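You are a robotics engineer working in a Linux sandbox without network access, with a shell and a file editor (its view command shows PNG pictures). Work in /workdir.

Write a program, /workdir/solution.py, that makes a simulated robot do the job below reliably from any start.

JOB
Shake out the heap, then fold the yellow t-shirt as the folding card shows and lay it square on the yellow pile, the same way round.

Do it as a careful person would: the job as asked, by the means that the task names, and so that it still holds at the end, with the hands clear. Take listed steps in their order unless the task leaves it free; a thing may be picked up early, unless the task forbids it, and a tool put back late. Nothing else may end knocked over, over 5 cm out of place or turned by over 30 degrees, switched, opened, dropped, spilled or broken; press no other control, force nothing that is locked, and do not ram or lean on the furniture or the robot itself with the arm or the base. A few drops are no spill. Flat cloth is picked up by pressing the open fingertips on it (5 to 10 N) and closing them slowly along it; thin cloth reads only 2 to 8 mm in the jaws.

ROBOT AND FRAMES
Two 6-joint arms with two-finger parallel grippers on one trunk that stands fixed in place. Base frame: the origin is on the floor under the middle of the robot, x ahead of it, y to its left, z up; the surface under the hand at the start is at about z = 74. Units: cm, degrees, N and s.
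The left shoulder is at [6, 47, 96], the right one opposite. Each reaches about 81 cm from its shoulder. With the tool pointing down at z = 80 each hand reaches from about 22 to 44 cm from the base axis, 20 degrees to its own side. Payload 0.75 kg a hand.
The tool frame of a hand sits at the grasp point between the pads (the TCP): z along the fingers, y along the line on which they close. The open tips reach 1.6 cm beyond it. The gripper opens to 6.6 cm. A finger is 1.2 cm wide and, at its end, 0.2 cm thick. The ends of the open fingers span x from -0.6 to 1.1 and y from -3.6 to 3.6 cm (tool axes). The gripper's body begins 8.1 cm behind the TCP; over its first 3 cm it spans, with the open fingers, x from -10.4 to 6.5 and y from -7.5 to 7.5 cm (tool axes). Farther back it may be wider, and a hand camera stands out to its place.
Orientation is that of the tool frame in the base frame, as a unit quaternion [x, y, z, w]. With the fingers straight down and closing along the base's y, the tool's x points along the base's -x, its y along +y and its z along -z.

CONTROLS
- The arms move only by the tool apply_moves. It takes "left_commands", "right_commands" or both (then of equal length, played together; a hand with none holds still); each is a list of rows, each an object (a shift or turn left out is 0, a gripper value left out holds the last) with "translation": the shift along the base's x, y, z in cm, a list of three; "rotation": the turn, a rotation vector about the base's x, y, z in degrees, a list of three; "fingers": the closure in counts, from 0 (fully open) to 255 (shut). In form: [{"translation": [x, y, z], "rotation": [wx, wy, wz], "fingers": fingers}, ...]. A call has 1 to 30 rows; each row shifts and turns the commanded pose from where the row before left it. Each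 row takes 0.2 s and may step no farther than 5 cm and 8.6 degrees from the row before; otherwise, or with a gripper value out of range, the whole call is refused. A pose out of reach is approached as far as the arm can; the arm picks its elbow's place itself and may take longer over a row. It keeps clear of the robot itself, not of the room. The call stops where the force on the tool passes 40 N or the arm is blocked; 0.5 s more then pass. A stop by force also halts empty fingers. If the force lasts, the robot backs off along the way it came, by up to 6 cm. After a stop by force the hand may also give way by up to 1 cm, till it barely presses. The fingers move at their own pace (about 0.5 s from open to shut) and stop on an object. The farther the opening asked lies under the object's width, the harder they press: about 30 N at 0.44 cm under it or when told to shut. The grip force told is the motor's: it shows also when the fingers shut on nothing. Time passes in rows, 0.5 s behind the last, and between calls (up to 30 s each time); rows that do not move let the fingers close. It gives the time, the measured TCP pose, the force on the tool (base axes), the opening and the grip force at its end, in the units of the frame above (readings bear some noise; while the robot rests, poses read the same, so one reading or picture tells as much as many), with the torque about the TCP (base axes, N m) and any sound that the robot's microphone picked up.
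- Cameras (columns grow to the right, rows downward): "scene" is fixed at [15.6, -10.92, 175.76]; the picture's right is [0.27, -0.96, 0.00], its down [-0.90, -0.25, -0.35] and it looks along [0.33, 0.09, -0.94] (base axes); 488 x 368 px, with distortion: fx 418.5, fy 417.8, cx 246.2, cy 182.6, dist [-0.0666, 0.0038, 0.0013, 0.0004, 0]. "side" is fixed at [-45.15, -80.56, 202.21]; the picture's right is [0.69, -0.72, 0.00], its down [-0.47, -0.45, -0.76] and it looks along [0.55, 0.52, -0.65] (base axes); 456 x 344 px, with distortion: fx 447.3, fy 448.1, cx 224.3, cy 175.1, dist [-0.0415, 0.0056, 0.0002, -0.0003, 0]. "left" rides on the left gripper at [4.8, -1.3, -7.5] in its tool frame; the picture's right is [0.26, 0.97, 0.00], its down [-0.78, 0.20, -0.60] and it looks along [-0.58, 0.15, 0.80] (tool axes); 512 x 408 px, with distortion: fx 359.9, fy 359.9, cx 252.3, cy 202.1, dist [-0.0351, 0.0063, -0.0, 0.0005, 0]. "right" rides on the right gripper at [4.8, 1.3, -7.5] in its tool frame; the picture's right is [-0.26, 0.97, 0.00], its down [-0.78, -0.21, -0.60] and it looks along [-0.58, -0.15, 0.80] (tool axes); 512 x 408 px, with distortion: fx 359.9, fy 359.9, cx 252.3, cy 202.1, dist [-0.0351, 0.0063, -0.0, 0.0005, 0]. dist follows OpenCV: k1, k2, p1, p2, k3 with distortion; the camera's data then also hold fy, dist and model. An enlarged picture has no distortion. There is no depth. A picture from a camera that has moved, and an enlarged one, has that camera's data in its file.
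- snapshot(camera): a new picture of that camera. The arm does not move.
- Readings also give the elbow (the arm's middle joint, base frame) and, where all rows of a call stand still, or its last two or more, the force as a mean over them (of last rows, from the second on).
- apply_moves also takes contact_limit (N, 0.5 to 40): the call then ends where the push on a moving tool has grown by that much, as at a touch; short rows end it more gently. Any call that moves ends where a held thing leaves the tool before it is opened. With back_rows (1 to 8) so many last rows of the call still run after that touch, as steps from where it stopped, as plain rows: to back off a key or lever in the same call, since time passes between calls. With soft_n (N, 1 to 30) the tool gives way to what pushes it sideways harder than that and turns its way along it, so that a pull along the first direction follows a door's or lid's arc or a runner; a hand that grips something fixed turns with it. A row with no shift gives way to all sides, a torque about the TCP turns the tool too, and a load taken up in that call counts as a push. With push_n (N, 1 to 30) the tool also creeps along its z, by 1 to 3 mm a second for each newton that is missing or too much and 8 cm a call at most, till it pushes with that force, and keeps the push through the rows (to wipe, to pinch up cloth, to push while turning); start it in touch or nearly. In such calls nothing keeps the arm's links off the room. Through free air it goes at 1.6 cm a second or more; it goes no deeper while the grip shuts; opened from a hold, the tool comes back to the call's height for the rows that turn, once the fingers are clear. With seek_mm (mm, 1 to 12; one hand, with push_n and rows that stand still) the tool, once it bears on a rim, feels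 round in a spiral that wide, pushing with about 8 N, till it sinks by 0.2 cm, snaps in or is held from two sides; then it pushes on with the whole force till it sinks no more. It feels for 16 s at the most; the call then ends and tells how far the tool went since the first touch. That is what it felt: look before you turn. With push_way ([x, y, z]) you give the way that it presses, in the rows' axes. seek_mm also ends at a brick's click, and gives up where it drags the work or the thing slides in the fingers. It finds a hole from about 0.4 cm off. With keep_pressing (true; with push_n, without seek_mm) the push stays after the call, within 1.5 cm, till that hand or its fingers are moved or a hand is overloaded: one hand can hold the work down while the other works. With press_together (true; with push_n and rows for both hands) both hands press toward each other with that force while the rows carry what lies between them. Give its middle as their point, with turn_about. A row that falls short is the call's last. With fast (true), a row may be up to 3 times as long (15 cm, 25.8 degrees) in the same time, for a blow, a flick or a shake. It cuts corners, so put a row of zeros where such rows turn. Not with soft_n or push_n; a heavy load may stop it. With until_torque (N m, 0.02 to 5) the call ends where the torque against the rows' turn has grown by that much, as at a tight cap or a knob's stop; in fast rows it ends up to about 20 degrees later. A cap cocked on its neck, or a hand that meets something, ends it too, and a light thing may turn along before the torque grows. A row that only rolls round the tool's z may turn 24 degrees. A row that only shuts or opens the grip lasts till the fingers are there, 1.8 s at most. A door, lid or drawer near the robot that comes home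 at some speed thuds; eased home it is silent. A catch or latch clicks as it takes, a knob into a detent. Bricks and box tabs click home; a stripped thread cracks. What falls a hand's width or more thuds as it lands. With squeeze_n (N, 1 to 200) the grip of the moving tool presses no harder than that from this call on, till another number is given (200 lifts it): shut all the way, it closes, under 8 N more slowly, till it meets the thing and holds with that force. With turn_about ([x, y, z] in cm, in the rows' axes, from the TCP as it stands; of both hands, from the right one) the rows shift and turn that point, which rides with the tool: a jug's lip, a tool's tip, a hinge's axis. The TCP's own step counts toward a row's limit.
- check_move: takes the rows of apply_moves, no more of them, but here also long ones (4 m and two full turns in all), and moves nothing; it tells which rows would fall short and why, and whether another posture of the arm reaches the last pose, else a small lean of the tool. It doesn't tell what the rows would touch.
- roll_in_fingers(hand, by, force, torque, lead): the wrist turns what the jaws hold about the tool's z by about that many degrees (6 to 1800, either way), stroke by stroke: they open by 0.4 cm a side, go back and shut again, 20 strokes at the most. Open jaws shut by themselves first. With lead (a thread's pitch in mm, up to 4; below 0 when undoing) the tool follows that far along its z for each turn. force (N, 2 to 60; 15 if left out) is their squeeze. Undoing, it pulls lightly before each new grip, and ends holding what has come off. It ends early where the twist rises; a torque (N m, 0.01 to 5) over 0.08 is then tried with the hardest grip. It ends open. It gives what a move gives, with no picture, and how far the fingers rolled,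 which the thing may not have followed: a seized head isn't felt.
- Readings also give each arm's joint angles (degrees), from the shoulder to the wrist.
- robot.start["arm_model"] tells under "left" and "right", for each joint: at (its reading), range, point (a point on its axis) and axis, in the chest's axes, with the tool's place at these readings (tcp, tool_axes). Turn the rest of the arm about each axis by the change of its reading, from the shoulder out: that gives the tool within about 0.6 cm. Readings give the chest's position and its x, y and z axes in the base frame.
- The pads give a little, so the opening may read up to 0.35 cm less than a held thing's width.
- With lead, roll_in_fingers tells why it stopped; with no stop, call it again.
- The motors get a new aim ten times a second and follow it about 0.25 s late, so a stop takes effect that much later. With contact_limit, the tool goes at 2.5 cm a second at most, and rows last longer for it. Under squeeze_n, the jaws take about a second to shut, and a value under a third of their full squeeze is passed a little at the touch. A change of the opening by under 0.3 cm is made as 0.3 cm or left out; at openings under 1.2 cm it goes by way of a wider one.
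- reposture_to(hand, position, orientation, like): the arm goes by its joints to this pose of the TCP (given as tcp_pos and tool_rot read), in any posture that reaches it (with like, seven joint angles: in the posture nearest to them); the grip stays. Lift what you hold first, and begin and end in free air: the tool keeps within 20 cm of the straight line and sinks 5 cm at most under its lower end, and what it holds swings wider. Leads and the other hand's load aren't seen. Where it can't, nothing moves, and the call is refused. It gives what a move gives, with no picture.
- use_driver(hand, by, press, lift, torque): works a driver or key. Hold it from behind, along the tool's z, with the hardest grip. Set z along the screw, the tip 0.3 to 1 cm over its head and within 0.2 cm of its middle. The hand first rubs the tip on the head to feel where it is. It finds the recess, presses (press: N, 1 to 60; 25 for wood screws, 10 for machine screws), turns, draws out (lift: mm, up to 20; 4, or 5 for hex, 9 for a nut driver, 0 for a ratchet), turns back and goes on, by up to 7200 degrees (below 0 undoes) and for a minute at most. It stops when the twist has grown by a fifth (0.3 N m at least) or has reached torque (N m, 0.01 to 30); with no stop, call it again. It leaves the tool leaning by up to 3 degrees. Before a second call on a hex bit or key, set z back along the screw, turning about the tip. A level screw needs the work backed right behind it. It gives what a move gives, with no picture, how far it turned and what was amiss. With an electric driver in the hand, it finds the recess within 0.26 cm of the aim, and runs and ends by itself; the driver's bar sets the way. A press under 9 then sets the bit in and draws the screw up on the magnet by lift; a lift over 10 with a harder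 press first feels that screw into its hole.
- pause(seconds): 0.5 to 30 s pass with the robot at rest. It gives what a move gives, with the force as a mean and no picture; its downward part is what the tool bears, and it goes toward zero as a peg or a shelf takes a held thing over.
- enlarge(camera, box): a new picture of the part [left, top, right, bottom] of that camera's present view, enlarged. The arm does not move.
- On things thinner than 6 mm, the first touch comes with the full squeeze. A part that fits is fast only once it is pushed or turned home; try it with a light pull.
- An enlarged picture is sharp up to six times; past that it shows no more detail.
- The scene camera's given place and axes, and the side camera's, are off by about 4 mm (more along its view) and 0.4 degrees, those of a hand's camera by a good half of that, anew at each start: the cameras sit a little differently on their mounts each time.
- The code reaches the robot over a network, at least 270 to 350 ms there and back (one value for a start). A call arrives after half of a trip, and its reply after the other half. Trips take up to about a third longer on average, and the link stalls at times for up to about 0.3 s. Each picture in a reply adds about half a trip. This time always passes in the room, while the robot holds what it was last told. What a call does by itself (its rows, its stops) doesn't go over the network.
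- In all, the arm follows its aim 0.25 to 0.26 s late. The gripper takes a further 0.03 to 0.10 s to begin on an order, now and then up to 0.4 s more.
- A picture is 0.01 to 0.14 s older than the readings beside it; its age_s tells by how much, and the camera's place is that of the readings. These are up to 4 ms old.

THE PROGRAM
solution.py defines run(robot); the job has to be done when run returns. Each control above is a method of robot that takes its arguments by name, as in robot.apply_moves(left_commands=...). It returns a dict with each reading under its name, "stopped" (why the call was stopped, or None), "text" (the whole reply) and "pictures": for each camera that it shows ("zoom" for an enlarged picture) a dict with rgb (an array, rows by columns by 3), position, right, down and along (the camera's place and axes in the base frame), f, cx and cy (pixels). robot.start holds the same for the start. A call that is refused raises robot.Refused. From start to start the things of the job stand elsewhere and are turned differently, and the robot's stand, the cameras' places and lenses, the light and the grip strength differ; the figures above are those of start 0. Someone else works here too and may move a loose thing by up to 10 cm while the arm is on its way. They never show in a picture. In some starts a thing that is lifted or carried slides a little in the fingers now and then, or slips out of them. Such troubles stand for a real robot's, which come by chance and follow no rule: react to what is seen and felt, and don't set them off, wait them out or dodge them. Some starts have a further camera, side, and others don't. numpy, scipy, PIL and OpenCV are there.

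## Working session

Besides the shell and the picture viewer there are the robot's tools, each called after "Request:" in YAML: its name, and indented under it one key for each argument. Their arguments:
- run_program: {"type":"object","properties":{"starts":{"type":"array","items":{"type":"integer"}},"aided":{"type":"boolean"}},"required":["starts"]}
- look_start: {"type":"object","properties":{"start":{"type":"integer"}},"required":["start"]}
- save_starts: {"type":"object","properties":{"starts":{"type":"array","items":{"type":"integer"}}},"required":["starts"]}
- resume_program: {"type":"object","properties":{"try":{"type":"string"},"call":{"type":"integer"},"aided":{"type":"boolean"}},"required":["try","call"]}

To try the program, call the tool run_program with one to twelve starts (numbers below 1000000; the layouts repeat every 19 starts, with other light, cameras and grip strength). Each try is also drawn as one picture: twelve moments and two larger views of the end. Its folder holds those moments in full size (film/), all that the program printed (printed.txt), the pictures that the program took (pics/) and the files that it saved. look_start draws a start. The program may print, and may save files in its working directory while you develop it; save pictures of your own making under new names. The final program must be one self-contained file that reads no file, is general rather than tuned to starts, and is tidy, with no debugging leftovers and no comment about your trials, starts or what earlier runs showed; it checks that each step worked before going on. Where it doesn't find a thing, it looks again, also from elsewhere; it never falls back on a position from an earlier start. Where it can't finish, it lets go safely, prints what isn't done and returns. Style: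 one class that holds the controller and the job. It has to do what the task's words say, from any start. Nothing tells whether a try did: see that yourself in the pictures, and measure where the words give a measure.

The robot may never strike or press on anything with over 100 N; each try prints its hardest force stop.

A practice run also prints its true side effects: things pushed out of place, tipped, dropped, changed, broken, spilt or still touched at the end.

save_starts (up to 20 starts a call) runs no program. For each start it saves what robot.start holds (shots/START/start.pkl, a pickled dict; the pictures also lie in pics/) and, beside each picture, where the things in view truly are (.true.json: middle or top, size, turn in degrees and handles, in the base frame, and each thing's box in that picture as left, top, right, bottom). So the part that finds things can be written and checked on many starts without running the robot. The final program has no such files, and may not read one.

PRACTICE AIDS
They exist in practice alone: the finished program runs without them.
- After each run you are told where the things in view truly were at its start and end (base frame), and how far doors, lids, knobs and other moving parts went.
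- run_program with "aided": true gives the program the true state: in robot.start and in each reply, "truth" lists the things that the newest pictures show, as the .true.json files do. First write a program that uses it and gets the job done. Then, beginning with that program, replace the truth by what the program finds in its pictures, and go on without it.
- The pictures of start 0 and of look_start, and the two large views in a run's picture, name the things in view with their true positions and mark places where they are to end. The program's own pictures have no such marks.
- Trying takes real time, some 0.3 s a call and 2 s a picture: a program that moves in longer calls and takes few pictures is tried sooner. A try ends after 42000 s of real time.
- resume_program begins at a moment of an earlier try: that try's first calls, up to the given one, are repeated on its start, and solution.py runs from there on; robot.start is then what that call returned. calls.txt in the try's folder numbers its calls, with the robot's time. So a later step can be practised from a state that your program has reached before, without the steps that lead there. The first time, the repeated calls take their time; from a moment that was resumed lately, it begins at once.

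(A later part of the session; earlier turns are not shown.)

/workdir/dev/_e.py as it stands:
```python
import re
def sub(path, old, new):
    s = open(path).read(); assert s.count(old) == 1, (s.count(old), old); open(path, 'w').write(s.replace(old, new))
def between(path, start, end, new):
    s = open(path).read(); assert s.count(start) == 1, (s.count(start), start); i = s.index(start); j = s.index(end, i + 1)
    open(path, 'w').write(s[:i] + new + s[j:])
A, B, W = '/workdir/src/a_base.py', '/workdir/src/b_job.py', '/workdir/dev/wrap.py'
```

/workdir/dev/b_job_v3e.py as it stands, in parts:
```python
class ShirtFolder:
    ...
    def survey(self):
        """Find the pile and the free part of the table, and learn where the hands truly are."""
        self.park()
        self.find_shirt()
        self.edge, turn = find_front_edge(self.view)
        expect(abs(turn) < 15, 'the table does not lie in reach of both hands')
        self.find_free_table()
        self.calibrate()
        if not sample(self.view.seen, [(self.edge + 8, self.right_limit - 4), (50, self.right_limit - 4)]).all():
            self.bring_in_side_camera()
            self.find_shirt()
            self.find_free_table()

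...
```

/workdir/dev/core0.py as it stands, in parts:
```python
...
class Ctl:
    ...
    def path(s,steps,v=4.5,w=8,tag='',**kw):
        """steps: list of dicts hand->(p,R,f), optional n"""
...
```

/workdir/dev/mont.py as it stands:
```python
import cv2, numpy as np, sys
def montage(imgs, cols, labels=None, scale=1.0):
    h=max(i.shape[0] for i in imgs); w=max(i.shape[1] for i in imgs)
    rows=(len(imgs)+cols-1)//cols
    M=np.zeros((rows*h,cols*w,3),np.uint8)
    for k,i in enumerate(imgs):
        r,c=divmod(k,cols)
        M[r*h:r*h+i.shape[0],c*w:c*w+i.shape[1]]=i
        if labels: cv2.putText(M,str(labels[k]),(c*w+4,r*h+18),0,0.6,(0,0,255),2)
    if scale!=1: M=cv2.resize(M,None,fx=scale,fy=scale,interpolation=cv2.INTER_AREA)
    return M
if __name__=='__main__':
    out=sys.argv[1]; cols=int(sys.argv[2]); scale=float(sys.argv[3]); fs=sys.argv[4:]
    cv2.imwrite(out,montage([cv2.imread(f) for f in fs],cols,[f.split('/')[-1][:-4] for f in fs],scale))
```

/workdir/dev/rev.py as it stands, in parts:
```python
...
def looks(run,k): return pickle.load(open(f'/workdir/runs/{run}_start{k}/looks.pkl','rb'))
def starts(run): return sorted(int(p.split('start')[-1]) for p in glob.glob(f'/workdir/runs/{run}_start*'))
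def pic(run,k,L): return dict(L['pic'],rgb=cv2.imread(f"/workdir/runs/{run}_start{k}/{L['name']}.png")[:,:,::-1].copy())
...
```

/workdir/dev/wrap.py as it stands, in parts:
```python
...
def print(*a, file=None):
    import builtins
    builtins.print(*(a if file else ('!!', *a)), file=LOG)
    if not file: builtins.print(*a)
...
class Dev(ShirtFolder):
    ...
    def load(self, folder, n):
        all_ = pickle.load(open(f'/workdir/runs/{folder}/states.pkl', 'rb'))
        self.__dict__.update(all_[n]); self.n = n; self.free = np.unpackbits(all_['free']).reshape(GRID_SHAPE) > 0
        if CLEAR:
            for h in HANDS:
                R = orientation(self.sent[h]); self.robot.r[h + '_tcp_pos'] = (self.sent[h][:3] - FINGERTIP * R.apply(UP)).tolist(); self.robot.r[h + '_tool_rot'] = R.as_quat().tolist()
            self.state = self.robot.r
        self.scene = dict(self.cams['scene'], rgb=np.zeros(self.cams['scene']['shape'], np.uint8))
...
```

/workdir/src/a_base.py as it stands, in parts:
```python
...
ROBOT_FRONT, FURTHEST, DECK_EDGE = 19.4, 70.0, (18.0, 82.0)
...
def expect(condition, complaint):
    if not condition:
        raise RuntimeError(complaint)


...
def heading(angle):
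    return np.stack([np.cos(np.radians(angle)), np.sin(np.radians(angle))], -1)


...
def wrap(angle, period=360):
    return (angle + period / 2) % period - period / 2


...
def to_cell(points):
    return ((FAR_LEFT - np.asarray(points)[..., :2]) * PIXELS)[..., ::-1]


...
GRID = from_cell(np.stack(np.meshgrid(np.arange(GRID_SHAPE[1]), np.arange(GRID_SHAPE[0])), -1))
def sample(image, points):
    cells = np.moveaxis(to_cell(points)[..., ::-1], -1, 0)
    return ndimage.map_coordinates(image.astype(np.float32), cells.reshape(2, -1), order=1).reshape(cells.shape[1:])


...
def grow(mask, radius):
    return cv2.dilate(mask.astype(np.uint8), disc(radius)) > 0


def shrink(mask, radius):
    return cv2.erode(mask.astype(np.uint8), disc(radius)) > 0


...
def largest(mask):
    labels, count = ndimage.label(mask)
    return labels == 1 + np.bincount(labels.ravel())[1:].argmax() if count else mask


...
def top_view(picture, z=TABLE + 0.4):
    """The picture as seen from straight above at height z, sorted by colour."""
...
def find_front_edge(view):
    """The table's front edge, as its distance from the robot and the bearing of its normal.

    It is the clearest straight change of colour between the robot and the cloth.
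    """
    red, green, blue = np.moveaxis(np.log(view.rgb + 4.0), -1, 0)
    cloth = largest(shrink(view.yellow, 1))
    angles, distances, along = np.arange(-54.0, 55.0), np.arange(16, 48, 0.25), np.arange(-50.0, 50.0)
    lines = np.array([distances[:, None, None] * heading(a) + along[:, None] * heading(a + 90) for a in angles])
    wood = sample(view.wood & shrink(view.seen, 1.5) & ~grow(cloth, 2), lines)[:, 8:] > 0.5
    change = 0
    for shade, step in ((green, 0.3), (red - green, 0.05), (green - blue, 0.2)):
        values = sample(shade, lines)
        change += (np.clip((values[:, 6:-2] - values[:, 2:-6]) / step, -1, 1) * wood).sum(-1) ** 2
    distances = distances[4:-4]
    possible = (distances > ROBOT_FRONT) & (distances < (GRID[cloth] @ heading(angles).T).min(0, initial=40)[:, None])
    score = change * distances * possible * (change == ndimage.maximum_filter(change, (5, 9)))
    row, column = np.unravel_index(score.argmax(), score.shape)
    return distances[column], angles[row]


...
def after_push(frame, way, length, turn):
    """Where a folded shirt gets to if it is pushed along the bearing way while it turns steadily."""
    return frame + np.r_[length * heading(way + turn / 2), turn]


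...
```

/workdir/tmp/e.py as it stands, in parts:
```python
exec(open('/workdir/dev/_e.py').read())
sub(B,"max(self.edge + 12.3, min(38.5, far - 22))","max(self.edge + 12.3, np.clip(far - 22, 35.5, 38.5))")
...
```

```bash
cd /workdir; cat tmp/so.py; python tmp/so.py 043 && echo ok
```

```text
"""Stack close-ups, turned square to the pile: python tmp/so.py RUN,RUN [z]"""
import sys; sys.path.insert(0,'/workdir/dev')
from rev import *
ims=[];lab=[]; z=float(sys.argv[2]) if len(sys.argv)>2 else 79.6; px=int(os.environ.get('PX',11))
U,V=np.meshgrid(np.arange(16,-16,-1/px),np.arange(17,-17,-1/px))
def warp(p,pile,z):
    P=place(np.dstack([U,V]),pile); uv=project(p,np.dstack([P,np.full(U.shape,z)])).astype(np.float32)
    return cv2.remap(p['rgb'],uv[...,0],uv[...,1],cv2.INTER_CUBIC)[:,:,::-1].copy()
c=lambda q:np.round((np.array([16,17])-np.asarray(q,float))*px).astype(np.int32)
for run in sys.argv[1].split(','):
  for k in starts(run):
    LL=looks(run,k)
    for f in sorted(glob.glob(f'/workdir/runs/{run}_start{k}/z_stack*_scene.png')):
        n=int(re.search(r'stack(\d+)',f).group(1)); prev=[L for L in LL if L['call']<n and not L['name'].endswith('_stack')][-1]; L=[L for L in LL if L['call']>n][0]
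        if L['T']['centre'][2]<78: continue
        pile=prev['pile']; o=warp(zpic(f),pile,z)
        cv2.polylines(o,[c(np.array([(1,1),(1,-1),(-1,-1),(-1,1)])*(10.4,12.2))],True,(0,255,0),1)
        for q in local(np.array(L['T']['corners']),pile): cv2.circle(o,tuple(c(q).tolist()),3,(0,0,255),1)
        if not ims:
            r=warp(pic(run,k,prev),pile,77.6); cv2.polylines(r,[c(np.array([(1,1),(1,-1),(-1,-1),(-1,1)])*(10.4,12.2))],True,(0,255,0),1); ims.append(r); lab.append('pile')
        ims.append(o); lab.append(f"{run} {k} top {L['T']['top_z']}")
cv2.imwrite('/workdir/tmp/a.png',montage(ims,int(os.environ.get('COLS',5)),lab,1)); print(len(ims))
6
ok
```

View /workdir/tmp/a.png

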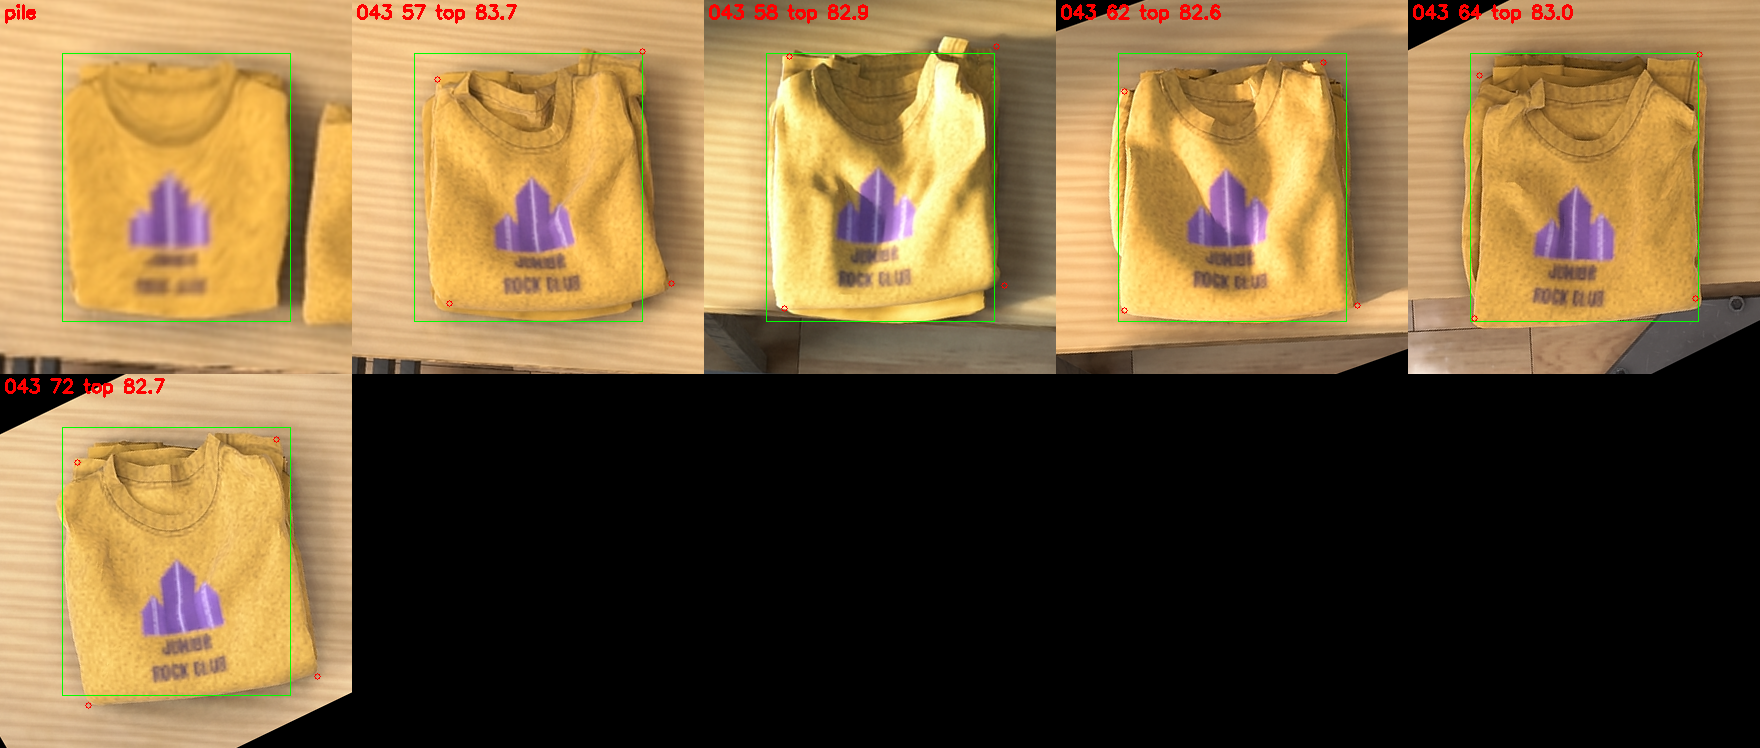

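```bash
cd /workdir; cat > tmp/fe.py <<'E'
import sys; sys.path.insert(0,'/workdir/dev')
from rev import *
ims=[];lab=[]
for a in sys.argv[1:]:
    if ':' in a:
        run,k=a.split(':'); p=pic(run,int(k),looks(run,int(k))[0])
    else: p=pickle.load(open(f'/workdir/shots/{a.rstrip("s")}/start.pkl','rb'))['pictures']['side' if a.endswith('s') else 'scene']
    v=top_view(p); d,t=find_front_edge(v); o=v.rgb[:,:,::-1].copy(); o[~v.seen]//=3
    q=to_cell(d*heading(t)+np.array([[-70],[70]])*heading(t+90)).astype(int); cv2.line(o,tuple(q[0].tolist()),tuple(q[1].tolist()),(0,0,255),1)
    for x in(20,25,30): cv2.line(o,(0,int((90-x)*5)),(14,int((90-x)*5)),(255,0,0),1)
    ims.append(cv2.resize(o,None,fx=.8,fy=.8)); lab.append(f'{a} {d} {t}')
cv2.imwrite('tmp/b.png',montage(ims,3,lab,1))
E
python tmp/fe.py 200 236 202 041:31 12 221 240 202s 31s && echo ok
```

```text
ok
```

View /workdir/tmp/b.png

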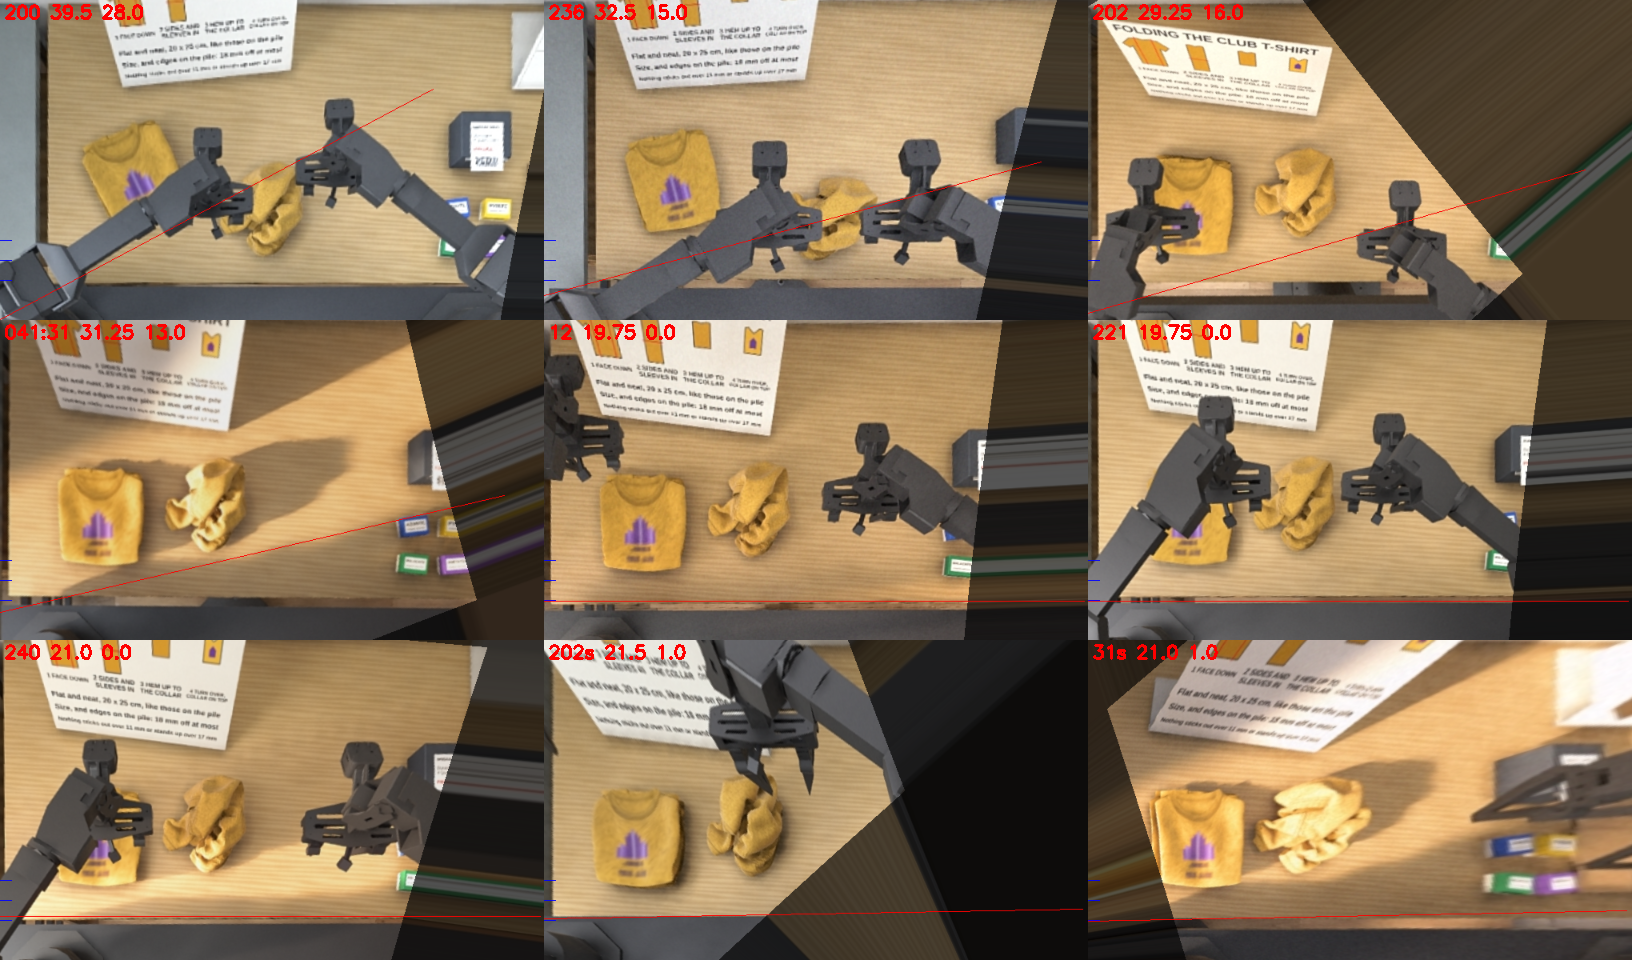

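```bash
cd /workdir; cat > tmp/fe2.py <<'E'
import sys; sys.path.insert(0,'/workdir/dev')
from rev import *
def ffe(view):
    red, green, blue = np.moveaxis(np.log(view.rgb + 4.0), -1, 0)
    cloth = largest(shrink(view.yellow, 1))
    angles, distances, along = np.arange(-54.0, 55.0), np.arange(16, 48, 0.25), np.arange(-50.0, 50.0)
    lines = np.array([distances[:, None, None] * heading(a) + along[:, None] * heading(a + 90) for a in angles])
    wood = sample(view.wood & shrink(view.seen, 1.5) & ~grow(view.yellow, 2), lines)[:, 8:] > 0.5
    change = 0
    for shade, step in ((green, 0.3), (red - green, 0.05), (green - blue, 0.2)):
        values = sample(shade, lines)
        slope = (np.clip((values[:, 6:-2] - values[:, 2:-6]) / step, -1, 1) * wood).sum(-1)
        change += (slope - np.roll(slope, -6, 1)) ** 2 * (abs(slope) > abs(np.roll(slope, -6, 1)))
    distances = distances[4:-4]
    possible = (distances > ROBOT_FRONT) & (distances < (GRID[cloth] @ heading(angles).T).min(0, initial=40)[:, None])
    score = change * distances * possible * (change == ndimage.maximum_filter(change, (5, 9)))
    row, column = np.unravel_index(score.argmax(), score.shape)
    other=score*((abs(angles-angles[row])[:,None]>6)|(distances>distances[column]+2.5))
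    r2,c2=np.unravel_index(other.argmax(),score.shape)
    return distances[column], angles[row], round(float(np.sqrt(change[row,column]))), (distances[c2],angles[r2],round(float(np.sqrt(change[r2,c2]))))
ps=[]
seen=set()
for run in('043','042','041','040','039','038','037','036','035'):
    for k in starts(run):
        if k in seen: continue
        try: L=looks(run,k)[0]
        except Exception: continue
        if 'survey' in L['name']: seen.add(k); ps.append((f'{run}:{k}',pic(run,k,L)))
ps+=[(str(k),pickle.load(open(f'/workdir/shots/{k}/start.pkl','rb'))['pictures']['scene']) for k in(13,32,202,204,205,217,238,240)]
for n,p in ps:
    k=int(n.split(':')[-1])%19; want={4:20,8:20,10:20,15:20,17:20,12:20,7:30,9:30,14:30}.get(k,25)
    e=ffe(top_view(p)); print(n,want,*[float(x) for x in e[:3]],[float(x) for x in e[3]],'<<<<' if abs(e[0]-want)>1.5 else '')
E
python tmp/fe2.py
```

```text
043:57 25 24.75 0.0 125.0 [20.75, 15.0, 23.0] 
043:58 25 25.25 0.0 88.0 [30.25, 7.0, 49.0] 
043:59 25 24.75 0.0 88.0 [29.75, -2.0, 45.0] 
043:62 25 25.5 0.0 110.0 [28.5, 5.0, 49.0] 
043:63 25 25.25 0.0 81.0 [27.75, 15.0, 26.0] 
043:64 30 29.25 0.0 96.0 [34.5, -4.0, 25.0] 
043:66 30 31.25 0.0 96.0 [31.0, 14.0, 24.0] 
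043:67 20 20.5 0.0 123.0 [25.25, -6.0, 25.0] 
043:68 25 25.0 0.0 80.0 [25.0, -10.0, 33.0] 
043:71 30 31.25 0.0 133.0 [30.0, -7.0, 23.0] 
043:72 20 21.0 0.0 92.0 [25.0, -5.0, 23.0] 
043:83 30 30.0 0.0 135.0 [33.25, 22.0, 35.0] 
042:7 30 30.0 -1.0 40.0 [37.25, 12.0, 22.0] 
042:39 25 25.0 0.0 129.0 [26.25, -8.0, 30.0] 
042:41 25 25.75 0.0 121.0 [28.75, 7.0, 17.0] 
042:42 20 19.5 0.0 207.0 [25.75, 7.0, 22.0] 
042:43 25 24.75 0.0 73.0 [28.5, -5.0, 28.0] 
042:46 20 20.0 0.0 93.0 [23.0, 6.0, 20.0] 
042:47 30 29.25 0.0 104.0 [31.75, 15.0, 38.0] 
042:49 25 24.5 0.0 95.0 [27.25, -3.0, 37.0] 
042:50 20 24.25 2.0 66.0 [27.0, 7.0, 54.0] <<<<
042:54 25 25.25 0.0 111.0 [28.5, 5.0, 27.0] 
042:55 20 20.5 0.0 86.0 [24.75, -2.0, 25.0] 
042:56 25 25.25 0.0 115.0 [31.75, 8.0, 52.0] 
041:19 25 25.25 0.0 163.0 [29.0, 4.0, 36.0] 
041:21 25 26.25 0.0 120.0 [30.0, -5.0, 44.0] 
041:23 20 20.25 0.0 96.0 [26.25, 3.0, 32.0] 
041:24 25 24.75 1.0 87.0 [27.75, -4.0, 27.0] 
041:25 25 23.75 -2.0 71.0 [20.75, -11.0, 30.0] 
041:26 30 30.25 0.0 109.0 [33.5, -4.0, 24.0] 
041:29 20 21.0 0.0 126.0 [25.75, -4.0, 37.0] 
041:30 25 25.25 0.0 105.0 [28.0, -3.0, 51.0] 
041:31 20 19.75 -2.0 113.0 [30.0, 15.0, 34.0] 
041:33 30 30.25 0.0 125.0 [23.25, -7.0, 38.0] 
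041:34 20 20.5 0.0 115.0 [24.75, -6.0, 26.0] 
041:37 25 25.0 0.0 47.0 [20.0, -7.0, 36.0] 
040:20 25 24.75 0.0 128.0 [30.75, -4.0, 26.0] 
040:22 25 26.0 0.0 118.0 [23.75, 9.0, 28.0] 
040:27 20 24.0 -5.0 45.0 [20.25, 7.0, 29.0] <<<<
040:28 30 29.75 0.0 76.0 [30.75, -8.0, 26.0] 
040:35 25 25.0 0.0 124.0 [30.25, -4.0, 50.0] 
039:1 25 25.5 0.0 121.0 [30.0, -4.0, 40.0] 
039:2 25 25.25 0.0 107.0 [23.75, -10.0, 36.0] 
039:3 25 24.0 0.0 112.0 [28.0, 7.0, 14.0] 
039:5 25 25.0 0.0 90.0 [24.75, -7.0, 33.0] 
039:6 25 25.75 0.0 122.0 [28.5, -7.0, 27.0] 
039:8 20 19.75 0.0 129.0 [23.25, -5.0, 47.0] 
039:9 30 29.75 -1.0 95.0 [35.75, -8.0, 24.0] 
039:11 25 25.5 0.0 83.0 [25.75, -7.0, 36.0] 
039:12 20 19.75 0.0 84.0 [30.5, 13.0, 21.0] 
039:16 25 25.75 0.0 125.0 [30.0, -3.0, 31.0] 
039:17 20 20.25 0.0 130.0 [24.0, -5.0, 26.0] 
13 25 31.0 44.0 72.0 [36.75, 42.0, 28.0] <<<<
32 25 31.5 45.0 50.0 [36.5, 41.0, 25.0] <<<<
202 20 19.5 0.0 66.0 [20.0, -7.0, 24.0] 
204 30 30.75 -1.0 94.0 [35.75, 16.0, 35.0] 
205 20 21.0 0.0 64.0 [33.25, 15.0, 33.0] 
217 20 20.25 0.0 69.0 [32.75, 15.0, 33.0] 
238 20 19.5 0.0 83.0 [24.5, -4.0, 20.0] 
240 20 19.5 0.0 173.0 [27.25, 4.0, 56.0] 
```

```bash
cd /workdir; python - <<'E'
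exec(open('/workdir/dev/_e.py').read())
sub(A,"    It is the clearest straight change of colour between the robot and the cloth.\n","    It is the clearest sharp and straight change of colour between the robot and the cloth;\n    where there is none, the table comes right up to the robot.\n")
sub(A,"~grow(cloth, 2), lines)","~grow(view.yellow, 2), lines)")
sub(A,"""        change += (np.clip((values[:, 6:-2] - values[:, 2:-6]) / step, -1, 1) * wood).sum(-1) ** 2
""","""        slope = (np.clip((values[:, 6:-2] - values[:, 2:-6]) / step, -1, 1) * wood).sum(-1)
        further_in = np.roll(slope, -6, 1)
        change += (slope - further_in) ** 2 * (abs(slope) > abs(further_in))
""")
sub(A,"    return distances[column], angles[row]\n","    return (distances[column], angles[row]) if change[row, column] > 37 ** 2 else (ROBOT_FRONT, 0)\n")
sub(B,"expect(abs(turn) < 15,","expect(abs(turn) < 28,")
E
grep -n -E "^==|push |pile \[|!!|##" runs/043_start58/log.txt | sed -E 's/ T \[\[.*top/ top/' | sed -n 1,62p | cut -c1-170
```

```text
2:== survey call 0 wall 0 t 0.0
6:  look v01_survey 2 top 84.3 pile [46.7, 22.4, 10.5]
8:== calibrate call 2 wall 4 t 2.1
10:## attempt 0
11:== shake_out call 70 wall 95 t 84.5
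12:== take_side call 70 wall 95 t 84.5
13:== take_loose_corner call 70 wall 95 t 84.5
14:  look v02_take_loose_corner 71 top 84.3 pile [46.7, 22.4, 10.5]
20:[73] take_loose_corner 6r push wall 198 t 91.2  right joints allow a turn about the tool's z of: [230.0, -120.0]
23:== hang_and_trail call 73 wall 198 t 91.2
30:  look v03_hang_and_trail 77 top 91.8 pile [46.7, 22.4, 10.0]
34:[79] take_side 6r push wall 862 t 114.1  left joints allow a turn about the tool's z of: [170.0, -180.0]
37:== hang_and_drape call 79 wall 862 t 114.1
47:  look v04_hang_and_drape 83 top 79.7 pile [46.7, 22.4, 10.0]
54:  look v05_take_side 87 top 78.5 pile [46.7, 22.4, 10.0]
60:[89] take_side 6r push wall 1591 t 138.7  right joints allow a turn about the tool's z of: [160.0, -180.0]
63:== spread_out call 89 wall 1591 t 138.7
81:  look v06_spread_out 96 top 76.3 pile [46.7, 22.4, 10.0]
86:  look v07_shake_out 99 top 76.3 pile [46.7, 22.3, 10.0]
87:== make_room call 99 wall 2090 t 164.2
88:  push [100.0, 3.5, 0.0, 24.0] left [49.1, 8.9, 75.1, 0.0, -0.0, -80.0]
95:  look v08_make_room 103 top 76.3 pile [45.6, 25.9, 12.5]
96:== lay_face_down call 103 wall 2101 t 173.4
97:== turn_over call 103 wall 2101 t 173.4
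102:[105] turn_over 13r push wall 2163 t 180.9  left joints allow a turn about the tool's z of: [220.0, -120.0] | right joints allow a turn about the tool's z of: [170.0,
119:  look v09_turn_over 110 top 81.3 pile [45.6, 25.9, 12.5]
124:[112] turn_over 6r push wall 2533 t 199.0  left joints allow a turn about the tool's z of: [230.0, -120.0] | right joints allow a turn about the tool's z of: [160.0, 
133:  look v10_turn_over 115 top 77.1 pile [45.6, 25.9, 12.5]
135:== turn_over call 115 wall 2589 t 203.9
140:[117] turn_over 13r push wall 2668 t 211.5  left joints allow a turn about the tool's z of: [220.0, -120.0] | right joints allow a turn about the tool's z of: [170.0,
157:  look v11_turn_over 122 top 80.7 pile [45.6, 25.9, 12.5]
162:[124] turn_over 6r push wall 3037 t 229.6  left joints allow a turn about the tool's z of: [230.0, -110.0] | right joints allow a turn about the tool's z of: [160.0, 
171:  look v12_turn_over 127 top 77.1 pile [45.6, 25.9, 12.0]
174:== fold_far_side call 128 wall 3095 t 234.6
180:[130] fold_far_side 13r push wall 3176 t 243.2  left joints allow a turn about the tool's z of: [130.0, -210.0] | right joints allow a turn about the tool's z of: [21
187:  look v13_fold_far_side 132 top 80.2 pile [45.6, 25.9, 12.0]
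198:  look v14_fold_far_side 136 top 78.4 pile [45.6, 25.9, 12.5]
200:== fold_hem call 137 wall 3407 t 255.1
205:[139] fold_hem 13r push wall 3501 t 263.5  left joints allow a turn about the tool's z of: [220.0, -130.0] | right joints allow a turn about the tool's z of: [100.0, 
212:  look v15_fold_hem 141 top 95.7 pile [45.6, 25.9, 12.5]
226:  look v16_fold_hem 146 top 78.8 pile [45.6, 25.9, 12.5]
228:== fetch_pile call 147 wall 3861 t 277.1
229:  push [192.5, 8.0, -16.0, 24.0] left [62.0, 24.9, 75.1, 7.8, 1.7, 12.5]
236:  look v17_fetch_pile 151 top 78.8 pile [35.9, 24.2, 3.0]
237:== stack call 151 wall 3874 t 287.5
243:[153] stack 13r push wall 4012 t 295.3  left joints allow a turn about the tool's z of: [90.0, -130.0] | right joints allow a turn about the tool's z of: [180.0, -160
274:  look v18_stack 168 top 82.9 pile [35.9, 24.2, 3.0]
277:  look v19_stack 169 top 82.9 pile [35.9, 24.2, 3.0]
278:== return_pile call 169 wall 4703 t 317.9
279:## DONE wall 4703 pile off 11.8
280:  look v20_start 172 top 82.9 pile [35.9, 24.2, 2.0]
282:## attempt 1
283:== clear_pile call 172 wall 4706 t 317.9
284:  look v21_clear_pile 173 top 82.9 pile [35.9, 24.2, 2.0]
288:[175] clear_pile 6r push wall 4873 t 329.6  left joints allow a turn about the tool's z of: [180.0, -170.0]
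293:== lay_aside call 176 wall 4963 t 331.7
300:  look v22_clear_pile 180 top 83.1 pile [35.9, 24.2, 3.0]
301:== shake_out call 180 wall 5208 t 341.6
302:== take_side call 180 wall 5208 t 341.6
303:== take_loose_corner call 180 wall 5208 t 341.6
304:  look v23_take_loose_corner 181 top 83.1 pile [35.9, 24.3, 3.5]
310:[183] take_loose_corner 6r push wall 5325 t 349.4  right joints allow a turn about the tool's z of: [160.0, -180.0]
```

```bash
cd /workdir; cat > tmp/pu.py <<'E'
import sys; sys.path.insert(0,'/workdir/dev')
from rev import *
import ast
for run in sys.argv[1].split(','):
  for k in starts(run):
    pile=None;push=None
    for l in open(f'runs/{run}_start{k}/log.txt'):
        if l.startswith('=='): ph=l.split()[1]
        if l.startswith('  push'): push=l
        m=re.search(r'look.* pile (\[.*\])',l)
        if m:
            new=np.array(ast.literal_eval(m.group(1)))
            if push:
                a,b=re.findall(r'\[.*?\]',push); a=ast.literal_eval(a); b=ast.literal_eval(b)
                e=after_push(pile,*a[:3]); d=new-e; w=a[0]+a[2]/2
                side=int(round(wrap(a[0]-pile[2])/90))%4
                facing=abs(wrap(b[5]-a[0]))>90
                print(side,ph[:5],run,k,'LR'['right' in push],'cam' if facing else 'mot','lean',round(float(np.array(b[3:5])@heading(a[0]))),'len',a[1],'turn',a[2],'| over',round(d[:2]@heading(w),1),'lat',round(d[:2]@heading(w+90),1),'dturn',round(d[2],1),'start x',b[0])
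            pile=new;push=None
E
python tmp/pu.py 040,041,042,043 | sort
cat > tmp/en.py <<'E'
import sys; sys.path.insert(0,'/workdir/dev')
from rev import *
ims=[];lab=[]
for run in sys.argv[1].split(','):
  for cam in('scene','side'):
    for k in starts(run):
      for f in sorted(glob.glob(f'runs/{run}_start{k}/z_end*_{cam}.png')):
        im=cv2.imread(f); s=340/max(im.shape[:2]); ims.append(cv2.resize(im,None,fx=s,fy=s,interpolation=cv2.INTER_AREA)); lab.append(f'{run} {k}')
cv2.imwrite('tmp/a.png',montage(ims,int(os.environ.get('COLS',5)),lab,1))
E
python tmp/en.py 043 && echo ok
```

```text
0 retur 041 21 L cam lean 4 len 15.5 turn 12.0 | over -0.0 lat 0.0 dturn 0.0 start x 22.7
0 retur 041 29 L cam lean 4 len 9.5 turn 0.0 | over -1.7 lat -0.3 dturn -3.0 start x 25.8
0 retur 041 30 L cam lean 4 len 2.0 turn 4.0 | over -2.0 lat 0.0 dturn -4.0 start x 27.3
0 retur 041 30 L cam lean 4 len 2.0 turn 4.0 | over -2.0 lat 0.0 dturn -4.0 start x 27.3
0 retur 041 30 L cam lean 4 len 2.0 turn 4.0 | over -2.0 lat 0.0 dturn -4.0 start x 27.3
0 retur 041 30 L cam lean 4 len 3.5 turn 4.0 | over -3.0 lat -0.2 dturn -3.5 start x 26.7
0 retur 041 30 L cam lean 4 len 3.5 turn 8.0 | over -3.0 lat -0.1 dturn -5.0 start x 26.0
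0 retur 041 30 L cam lean 4 len 5.0 turn 0.0 | over 0.0 lat -0.0 dturn 0.0 start x 23.2
0 retur 042 46 L cam lean 4 len 6.5 turn -4.0 | over -0.9 lat 0.4 dturn -2.0 start x 23.1
0 retur 043 62 L cam lean 4 len 6.5 turn -8.0 | over -1.4 lat -0.0 dturn 3.0 start x 22.5
0 retur 043 64 L cam lean 8 len 5.0 turn 0.0 | over -0.8 lat -0.1 dturn -1.5 start x 33.6
1 make_ 040 28 L cam lean -8 len 6.5 turn 0.0 | over 0.9 lat 0.8 dturn 2.5 start x 49.6
1 make_ 041 30 L cam lean 8 len 5.0 turn 0.0 | over -0.2 lat 0.7 dturn 1.5 start x 45.4
1 make_ 041 33 L cam lean 4 len 3.5 turn 0.0 | over 0.7 lat 0.7 dturn 1.0 start x 46.8
1 make_ 042 39 L cam lean -4 len 5.0 turn 0.0 | over 0.1 lat 0.7 dturn 2.5 start x 49.2
1 make_ 042 41 L cam lean 12 len 3.5 turn 0.0 | over -1.1 lat 0.3 dturn 3.0 start x 42.4
1 make_ 042 41 L cam lean 8 len 5.0 turn 0.0 | over -0.6 lat 0.6 dturn 5.0 start x 42.8
1 make_ 042 47 L cam lean -16 len 6.5 turn 0.0 | over 0.8 lat 0.9 dturn 5.0 start x 50.9
1 make_ 042 49 L cam lean 4 len 3.5 turn 0.0 | over -0.3 lat 0.8 dturn 2.5 start x 46.2
1 make_ 042 49 L cam lean 4 len 5.0 turn 0.0 | over 0.1 lat 0.9 dturn 1.0 start x 44.0
1 make_ 043 58 L cam lean 0 len 3.5 turn 0.0 | over 0.2 lat 0.5 dturn 2.5 start x 49.1
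1 make_ 043 68 L cam lean 4 len 5.0 turn 0.0 | over -0.0 lat 1.0 dturn 3.0 start x 46.9
1 make_ 043 71 L cam lean -4 len 5.0 turn 0.0 | over 0.6 lat 0.9 dturn 4.5 start x 49.3
1 retur 041 34 L cam lean 12 len 5.0 turn 4.0 | over -0.2 lat 0.9 dturn 2.5 start x 40.8
1 retur 041 37 L cam lean 12 len 8.0 turn 0.0 | over -0.5 lat 0.6 dturn 2.0 start x 37.8
1 retur 042 46 L cam lean 0 len 9.5 turn 12.0 | over -0.7 lat -0.3 dturn -3.5 start x 47.4
1 retur 042 50 L cam lean 12 len 17.0 turn 0.0 | over 0.2 lat 1.0 dturn 7.5 start x 39.5
1 retur 042 55 L cam lean 12 len 12.5 turn -12.0 | over 0.8 lat 1.4 dturn 13.5 start x 36.2
1 retur 042 56 L cam lean 12 len 12.5 turn -12.0 | over 0.3 lat 0.7 dturn 8.0 start x 40.3
1 retur 043 57 L cam lean 12 len 3.5 turn 0.0 | over -0.7 lat 0.2 dturn -1.5 start x 41.4
1 retur 043 62 L cam lean 12 len 20.0 turn 0.0 | over 0.9 lat 0.1 dturn 0.0 start x 41.4
1 retur 043 63 L cam lean 4 len 3.5 turn 8.0 | over 0.4 lat 0.1 dturn -2.5 start x 46.9
1 retur 043 64 L cam lean 12 len 14.0 turn 0.0 | over 0.0 lat 0.2 dturn 0.5 start x 35.8
1 retur 043 64 L cam lean 12 len 8.0 turn -24.0 | over -0.3 lat -0.7 dturn 1.0 start x 31.6
1 retur 043 72 L cam lean 12 len 6.5 turn 4.0 | over 0.0 lat 0.3 dturn 2.5 start x 41.6
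2 fetch 040 22 L cam lean 8 len 3.5 turn 0.0 | over 0.5 lat 0.2 dturn 1.0 start x 56.1
2 fetch 040 27 L cam lean -8 len 6.5 turn 0.0 | over 0.7 lat -0.0 dturn 0.5 start x 60.0
2 fetch 041 21 L cam lean -20 len 14.0 turn -16.0 | over 1.3 lat 1.3 dturn 7.5 start x 66.8
2 fetch 041 26 L cam lean -12 len 6.5 turn 4.0 | over 1.4 lat -1.3 dturn -8.0 start x 62.7
2 fetch 041 29 L cam lean -20 len 8.0 turn 0.0 | over 0.6 lat -0.2 dturn 1.0 start x 64.0
2 fetch 041 30 L cam lean 4 len 5.0 turn -4.0 | over 0.8 lat 0.6 dturn 4.0 start x 58.1
2 fetch 041 33 L cam lean -4 len 3.5 turn 0.0 | over 0.2 lat -0.3 dturn -1.0 start x 59.3
2 fetch 042 46 L cam lean -12 len 5.0 turn 0.0 | over 1.5 lat 0.6 dturn 6.5 start x 61.2
2 fetch 042 47 L cam lean -16 len 9.5 turn -12.0 | over 1.3 lat 0.6 dturn 4.0 start x 64.3
2 fetch 043 58 L cam lean -8 len 8.0 turn -16.0 | over 1.8 lat 0.9 dturn 6.5 start x 62.0
2 fetch 043 62 L cam lean -4 len 5.0 turn 8.0 | over 1.1 lat -0.2 dturn -0.5 start x 60.3
2 fetch 043 64 L cam lean -16 len 6.5 turn 0.0 | over 1.1 lat -1.6 dturn -4.5 start x 61.4
2 fetch 043 67 L cam lean -20 len 6.5 turn 4.0 | over 2.3 lat 0.7 dturn 5.0 start x 64.1
3 fetch 040 27 L cam lean 12 len 9.5 turn -12.0 | over -0.1 lat 0.6 dturn -2.0 start x 45.0
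3 fetch 041 23 L cam lean 12 len 11.0 turn 0.0 | over -1.3 lat -0.4 dturn -10.0 start x 37.0
3 fetch 041 26 L cam lean 12 len 15.5 turn 0.0 | over -1.1 lat -0.8 dturn -8.0 start x 55.5
3 fetch 041 29 L cam lean 12 len 9.5 turn -24.0 | over 0.7 lat 1.2 dturn -0.5 start x 47.1
3 fetch 041 33 L cam lean 12 len 3.5 turn -8.0 | over -1.0 lat -0.5 dturn -2.0 start x 49.6
3 fetch 041 34 L cam lean 12 len 5.0 turn -4.0 | over 0.0 lat 0.3 dturn -2.0 start x 40.2
3 fetch 041 37 L cam lean 12 len 8.0 turn 0.0 | over -0.5 lat -0.3 dturn -3.5 start x 52.8
3 fetch 042 41 L cam lean 12 len 5.0 turn -4.0 | over -0.2 lat 0.1 dturn 1.5 start x 40.6
3 fetch 042 46 L cam lean 12 len 9.5 turn -16.0 | over 0.4 lat 0.9 dturn 2.5 start x 44.2
3 fetch 042 49 L cam lean 12 len 5.0 turn -12.0 | over 0.1 lat 0.1 dturn 3.0 start x 45.4
3 fetch 042 50 L cam lean 12 len 17.0 turn 0.0 | over 0.0 lat -0.0 dturn 1.5 start x 38.9
3 fetch 042 55 L cam lean 12 len 12.5 turn 12.0 | over -0.6 lat 0.5 dturn 0.0 start x 38.8
3 fetch 042 56 L cam lean 12 len 12.5 turn 16.0 | over -0.7 lat -0.0 dturn -2.0 start x 50.7
3 fetch 043 57 L cam lean 12 len 3.5 turn 0.0 | over 0.0 lat 0.2 dturn -0.5 start x 39.2
3 fetch 043 62 L cam lean 12 len 21.5 turn -8.0 | over -1.4 lat -1.2 dturn -3.0 start x 46.9
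3 fetch 043 63 L cam lean 12 len 3.5 turn -8.0 | over 0.1 lat 0.1 dturn -1.5 start x 47.8
3 fetch 043 64 L cam lean 12 len 17.0 turn -8.0 | over -1.0 lat -1.0 dturn -6.0 start x 55.5
3 fetch 043 64 L cam lean 12 len 8.0 turn 24.0 | over -0.7 lat 0.5 dturn 2.0 start x 41.3
3 fetch 043 67 L cam lean 12 len 9.5 turn -32.0 | over 0.5 lat 0.5 dturn 0.0 start x 47.6
3 fetch 043 72 L cam lean 12 len 6.5 turn -4.0 | over -0.2 lat 0.1 dturn 0.0 start x 39.2
3 retur 041 29 L cam lean 12 len 2.0 turn 4.0 | over -2.0 lat -0.0 dturn -3.5 start x 45.3
3 retur 041 29 L cam lean 12 len 2.0 turn 4.0 | over -2.0 lat -0.0 dturn -4.0 start x 45.4
3 retur 041 29 L cam lean 12 len 2.0 turn 4.0 | over -2.0 lat -0.0 dturn -4.0 start x 45.4
3 retur 041 29 L cam lean 12 len 2.0 turn 4.0 | over -2.0 lat -0.0 dturn -4.0 start x 45.4
3 retur 041 30 L cam lean 12 len 3.5 turn 0.0 | over -0.3 lat -2.2 dturn -9.0 start x 41.4
3 retur 042 55 L cam lean 12 len 2.0 turn -4.0 | over -0.6 lat -0.1 dturn 2.0 start x 41.5
ok
```

View /workdir/tmp/a.png

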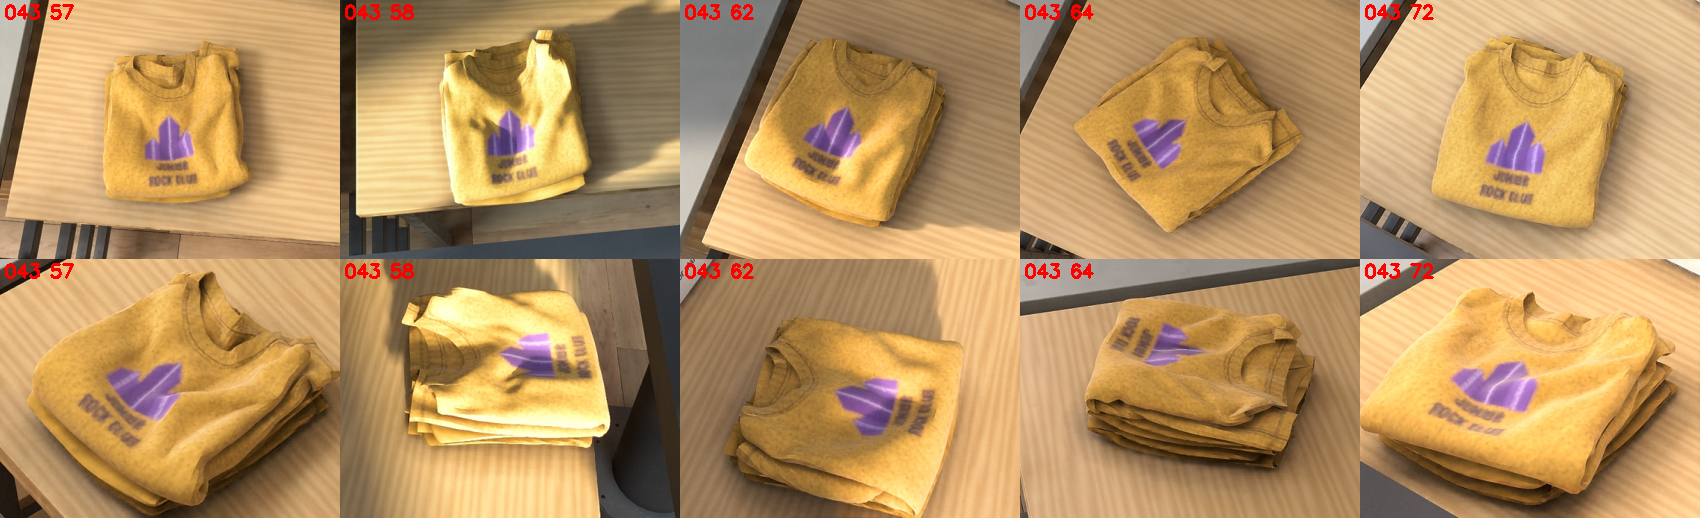

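```bash
cd /workdir; for k in 57 72; do grep TRUTH runs/043_start$k/log.txt | tail -1 | cut -c1-1500; done; python - <<'E'
import sys; sys.path.insert(0,'/workdir/dev')
from rev import *
for run in('041','042','043'):
  for k in starts(run):
    LL=looks(run,k); out=[]
    for a,b in zip(LL,LL[1:]+[dict(name='')]):
        n=a['name'][4:]
        if n in('fold_far_side','fold_hem','stack') and b['name'][4:]!=n: out.append(f"{n[-5:]} c{a['T']['centre'][2]} t{a['T']['top_z']}")
    if out: print(run,k,' | '.join(out))
E
```

```text
  TRUTH [{'name': 'yellow t-shirt', 'centre': [39.5, 22.9, 79.8], 'corners': [[28.9, 30.2, 80.6], [33.1, 10.5, 79.0], [53.5, 15.1, 78.3], [49.1, 33.3, 79.3]], 'top_z': 83.6, 'own_corners': [[49.5, 25.5, 80.5], [53.9, 19.4, 78.2], [41.8, 23.4, 78.9], [39.9, 20.7, 79.8]], 'lies_open': 0.25, 'neck': [48.2, 23.6, 82.4]}]
  TRUTH [{'name': 'yellow t-shirt', 'centre': [37.1, 27.0, 79.6], 'corners': [[25.0, 34.4, 79.5], [30.5, 14.0, 78.1], [51.2, 20.6, 78.7], [46.7, 38.3, 79.6]], 'top_z': 82.7, 'own_corners': [[46.2, 29.4, 79.7], [50.7, 24.8, 79.8], [38.0, 29.7, 79.0], [37.4, 24.7, 80.0]], 'lies_open': 0.27, 'neck': [47.1, 29.5, 80.4]}]
041 21 _side c74.8 t77.6 | d_hem c75.4 t78.6 | stack c79.6 t82.2
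041 23 _side c74.8 t77.8 | d_hem c75.3 t79.3
041 26 _side c74.8 t77.5 | d_hem c75.4 t79.9
041 29 _side c74.8 t77.4 | d_hem c75.4 t78.8 | stack c79.6 t82.2
041 30 _side c74.8 t77.7 | d_hem c75.5 t78.9 | stack c79.8 t84.7
041 33 _side c74.9 t77.8 | d_hem c75.4 t79.4 | stack c75.4 t79.0
041 34 _side c74.8 t77.5 | d_hem c75.4 t78.4 | stack c79.4 t81.7
041 37 _side c74.8 t77.5 | d_hem c75.4 t78.7 | stack c79.7 t83.1
042 41 _side c74.8 t77.5 | d_hem c75.5 t79.8 | stack c79.6 t82.5
042 42 _side c74.9 t77.5
042 43 _side c74.8 t77.6
042 46 _side c74.9 t78.3 | d_hem c75.5 t78.2 | stack c79.8 t82.9
042 47 _side c74.9 t77.5 | d_hem c75.4 t78.6
042 49 _side c74.9 t78.3 | d_hem c75.4 t79.2
042 50 _side c74.9 t78.6 | d_hem c75.6 t79.7 | stack c79.7 t82.5
042 55 _side c74.8 t78.1 | d_hem c75.4 t78.7 | stack c79.6 t82.5
042 56 _side c74.9 t78.0 | d_hem c75.5 t79.1 | stack c79.5 t82.3
043 57 _side c74.8 t78.7 | d_hem c75.4 t78.9 | stack c79.8 t83.7
043 58 _side c74.9 t78.4 | d_hem c75.5 t78.8 | stack c79.5 t82.9
043 62 _side c74.8 t77.6 | d_hem c75.3 t78.5 | stack c79.6 t82.6
043 63 _side c74.8 t77.3 | d_hem c75.4 t79.2
043 64 _side c74.9 t78.0 | d_hem c75.5 t79.5 | stack c79.6 t83.0
043 67 _side c75.0 t79.4 | d_hem c75.5 t78.7
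043 72 _side c74.8 t77.9 | d_hem c75.4 t79.8 | stack c79.6 t82.7
```

```bash
cd /workdir; PX=3.2 COLS=6 python dev/rev.py 043 'shake_out|turn_over|spread' 67 68 71 && echo ok
```

```text
35
ok
```

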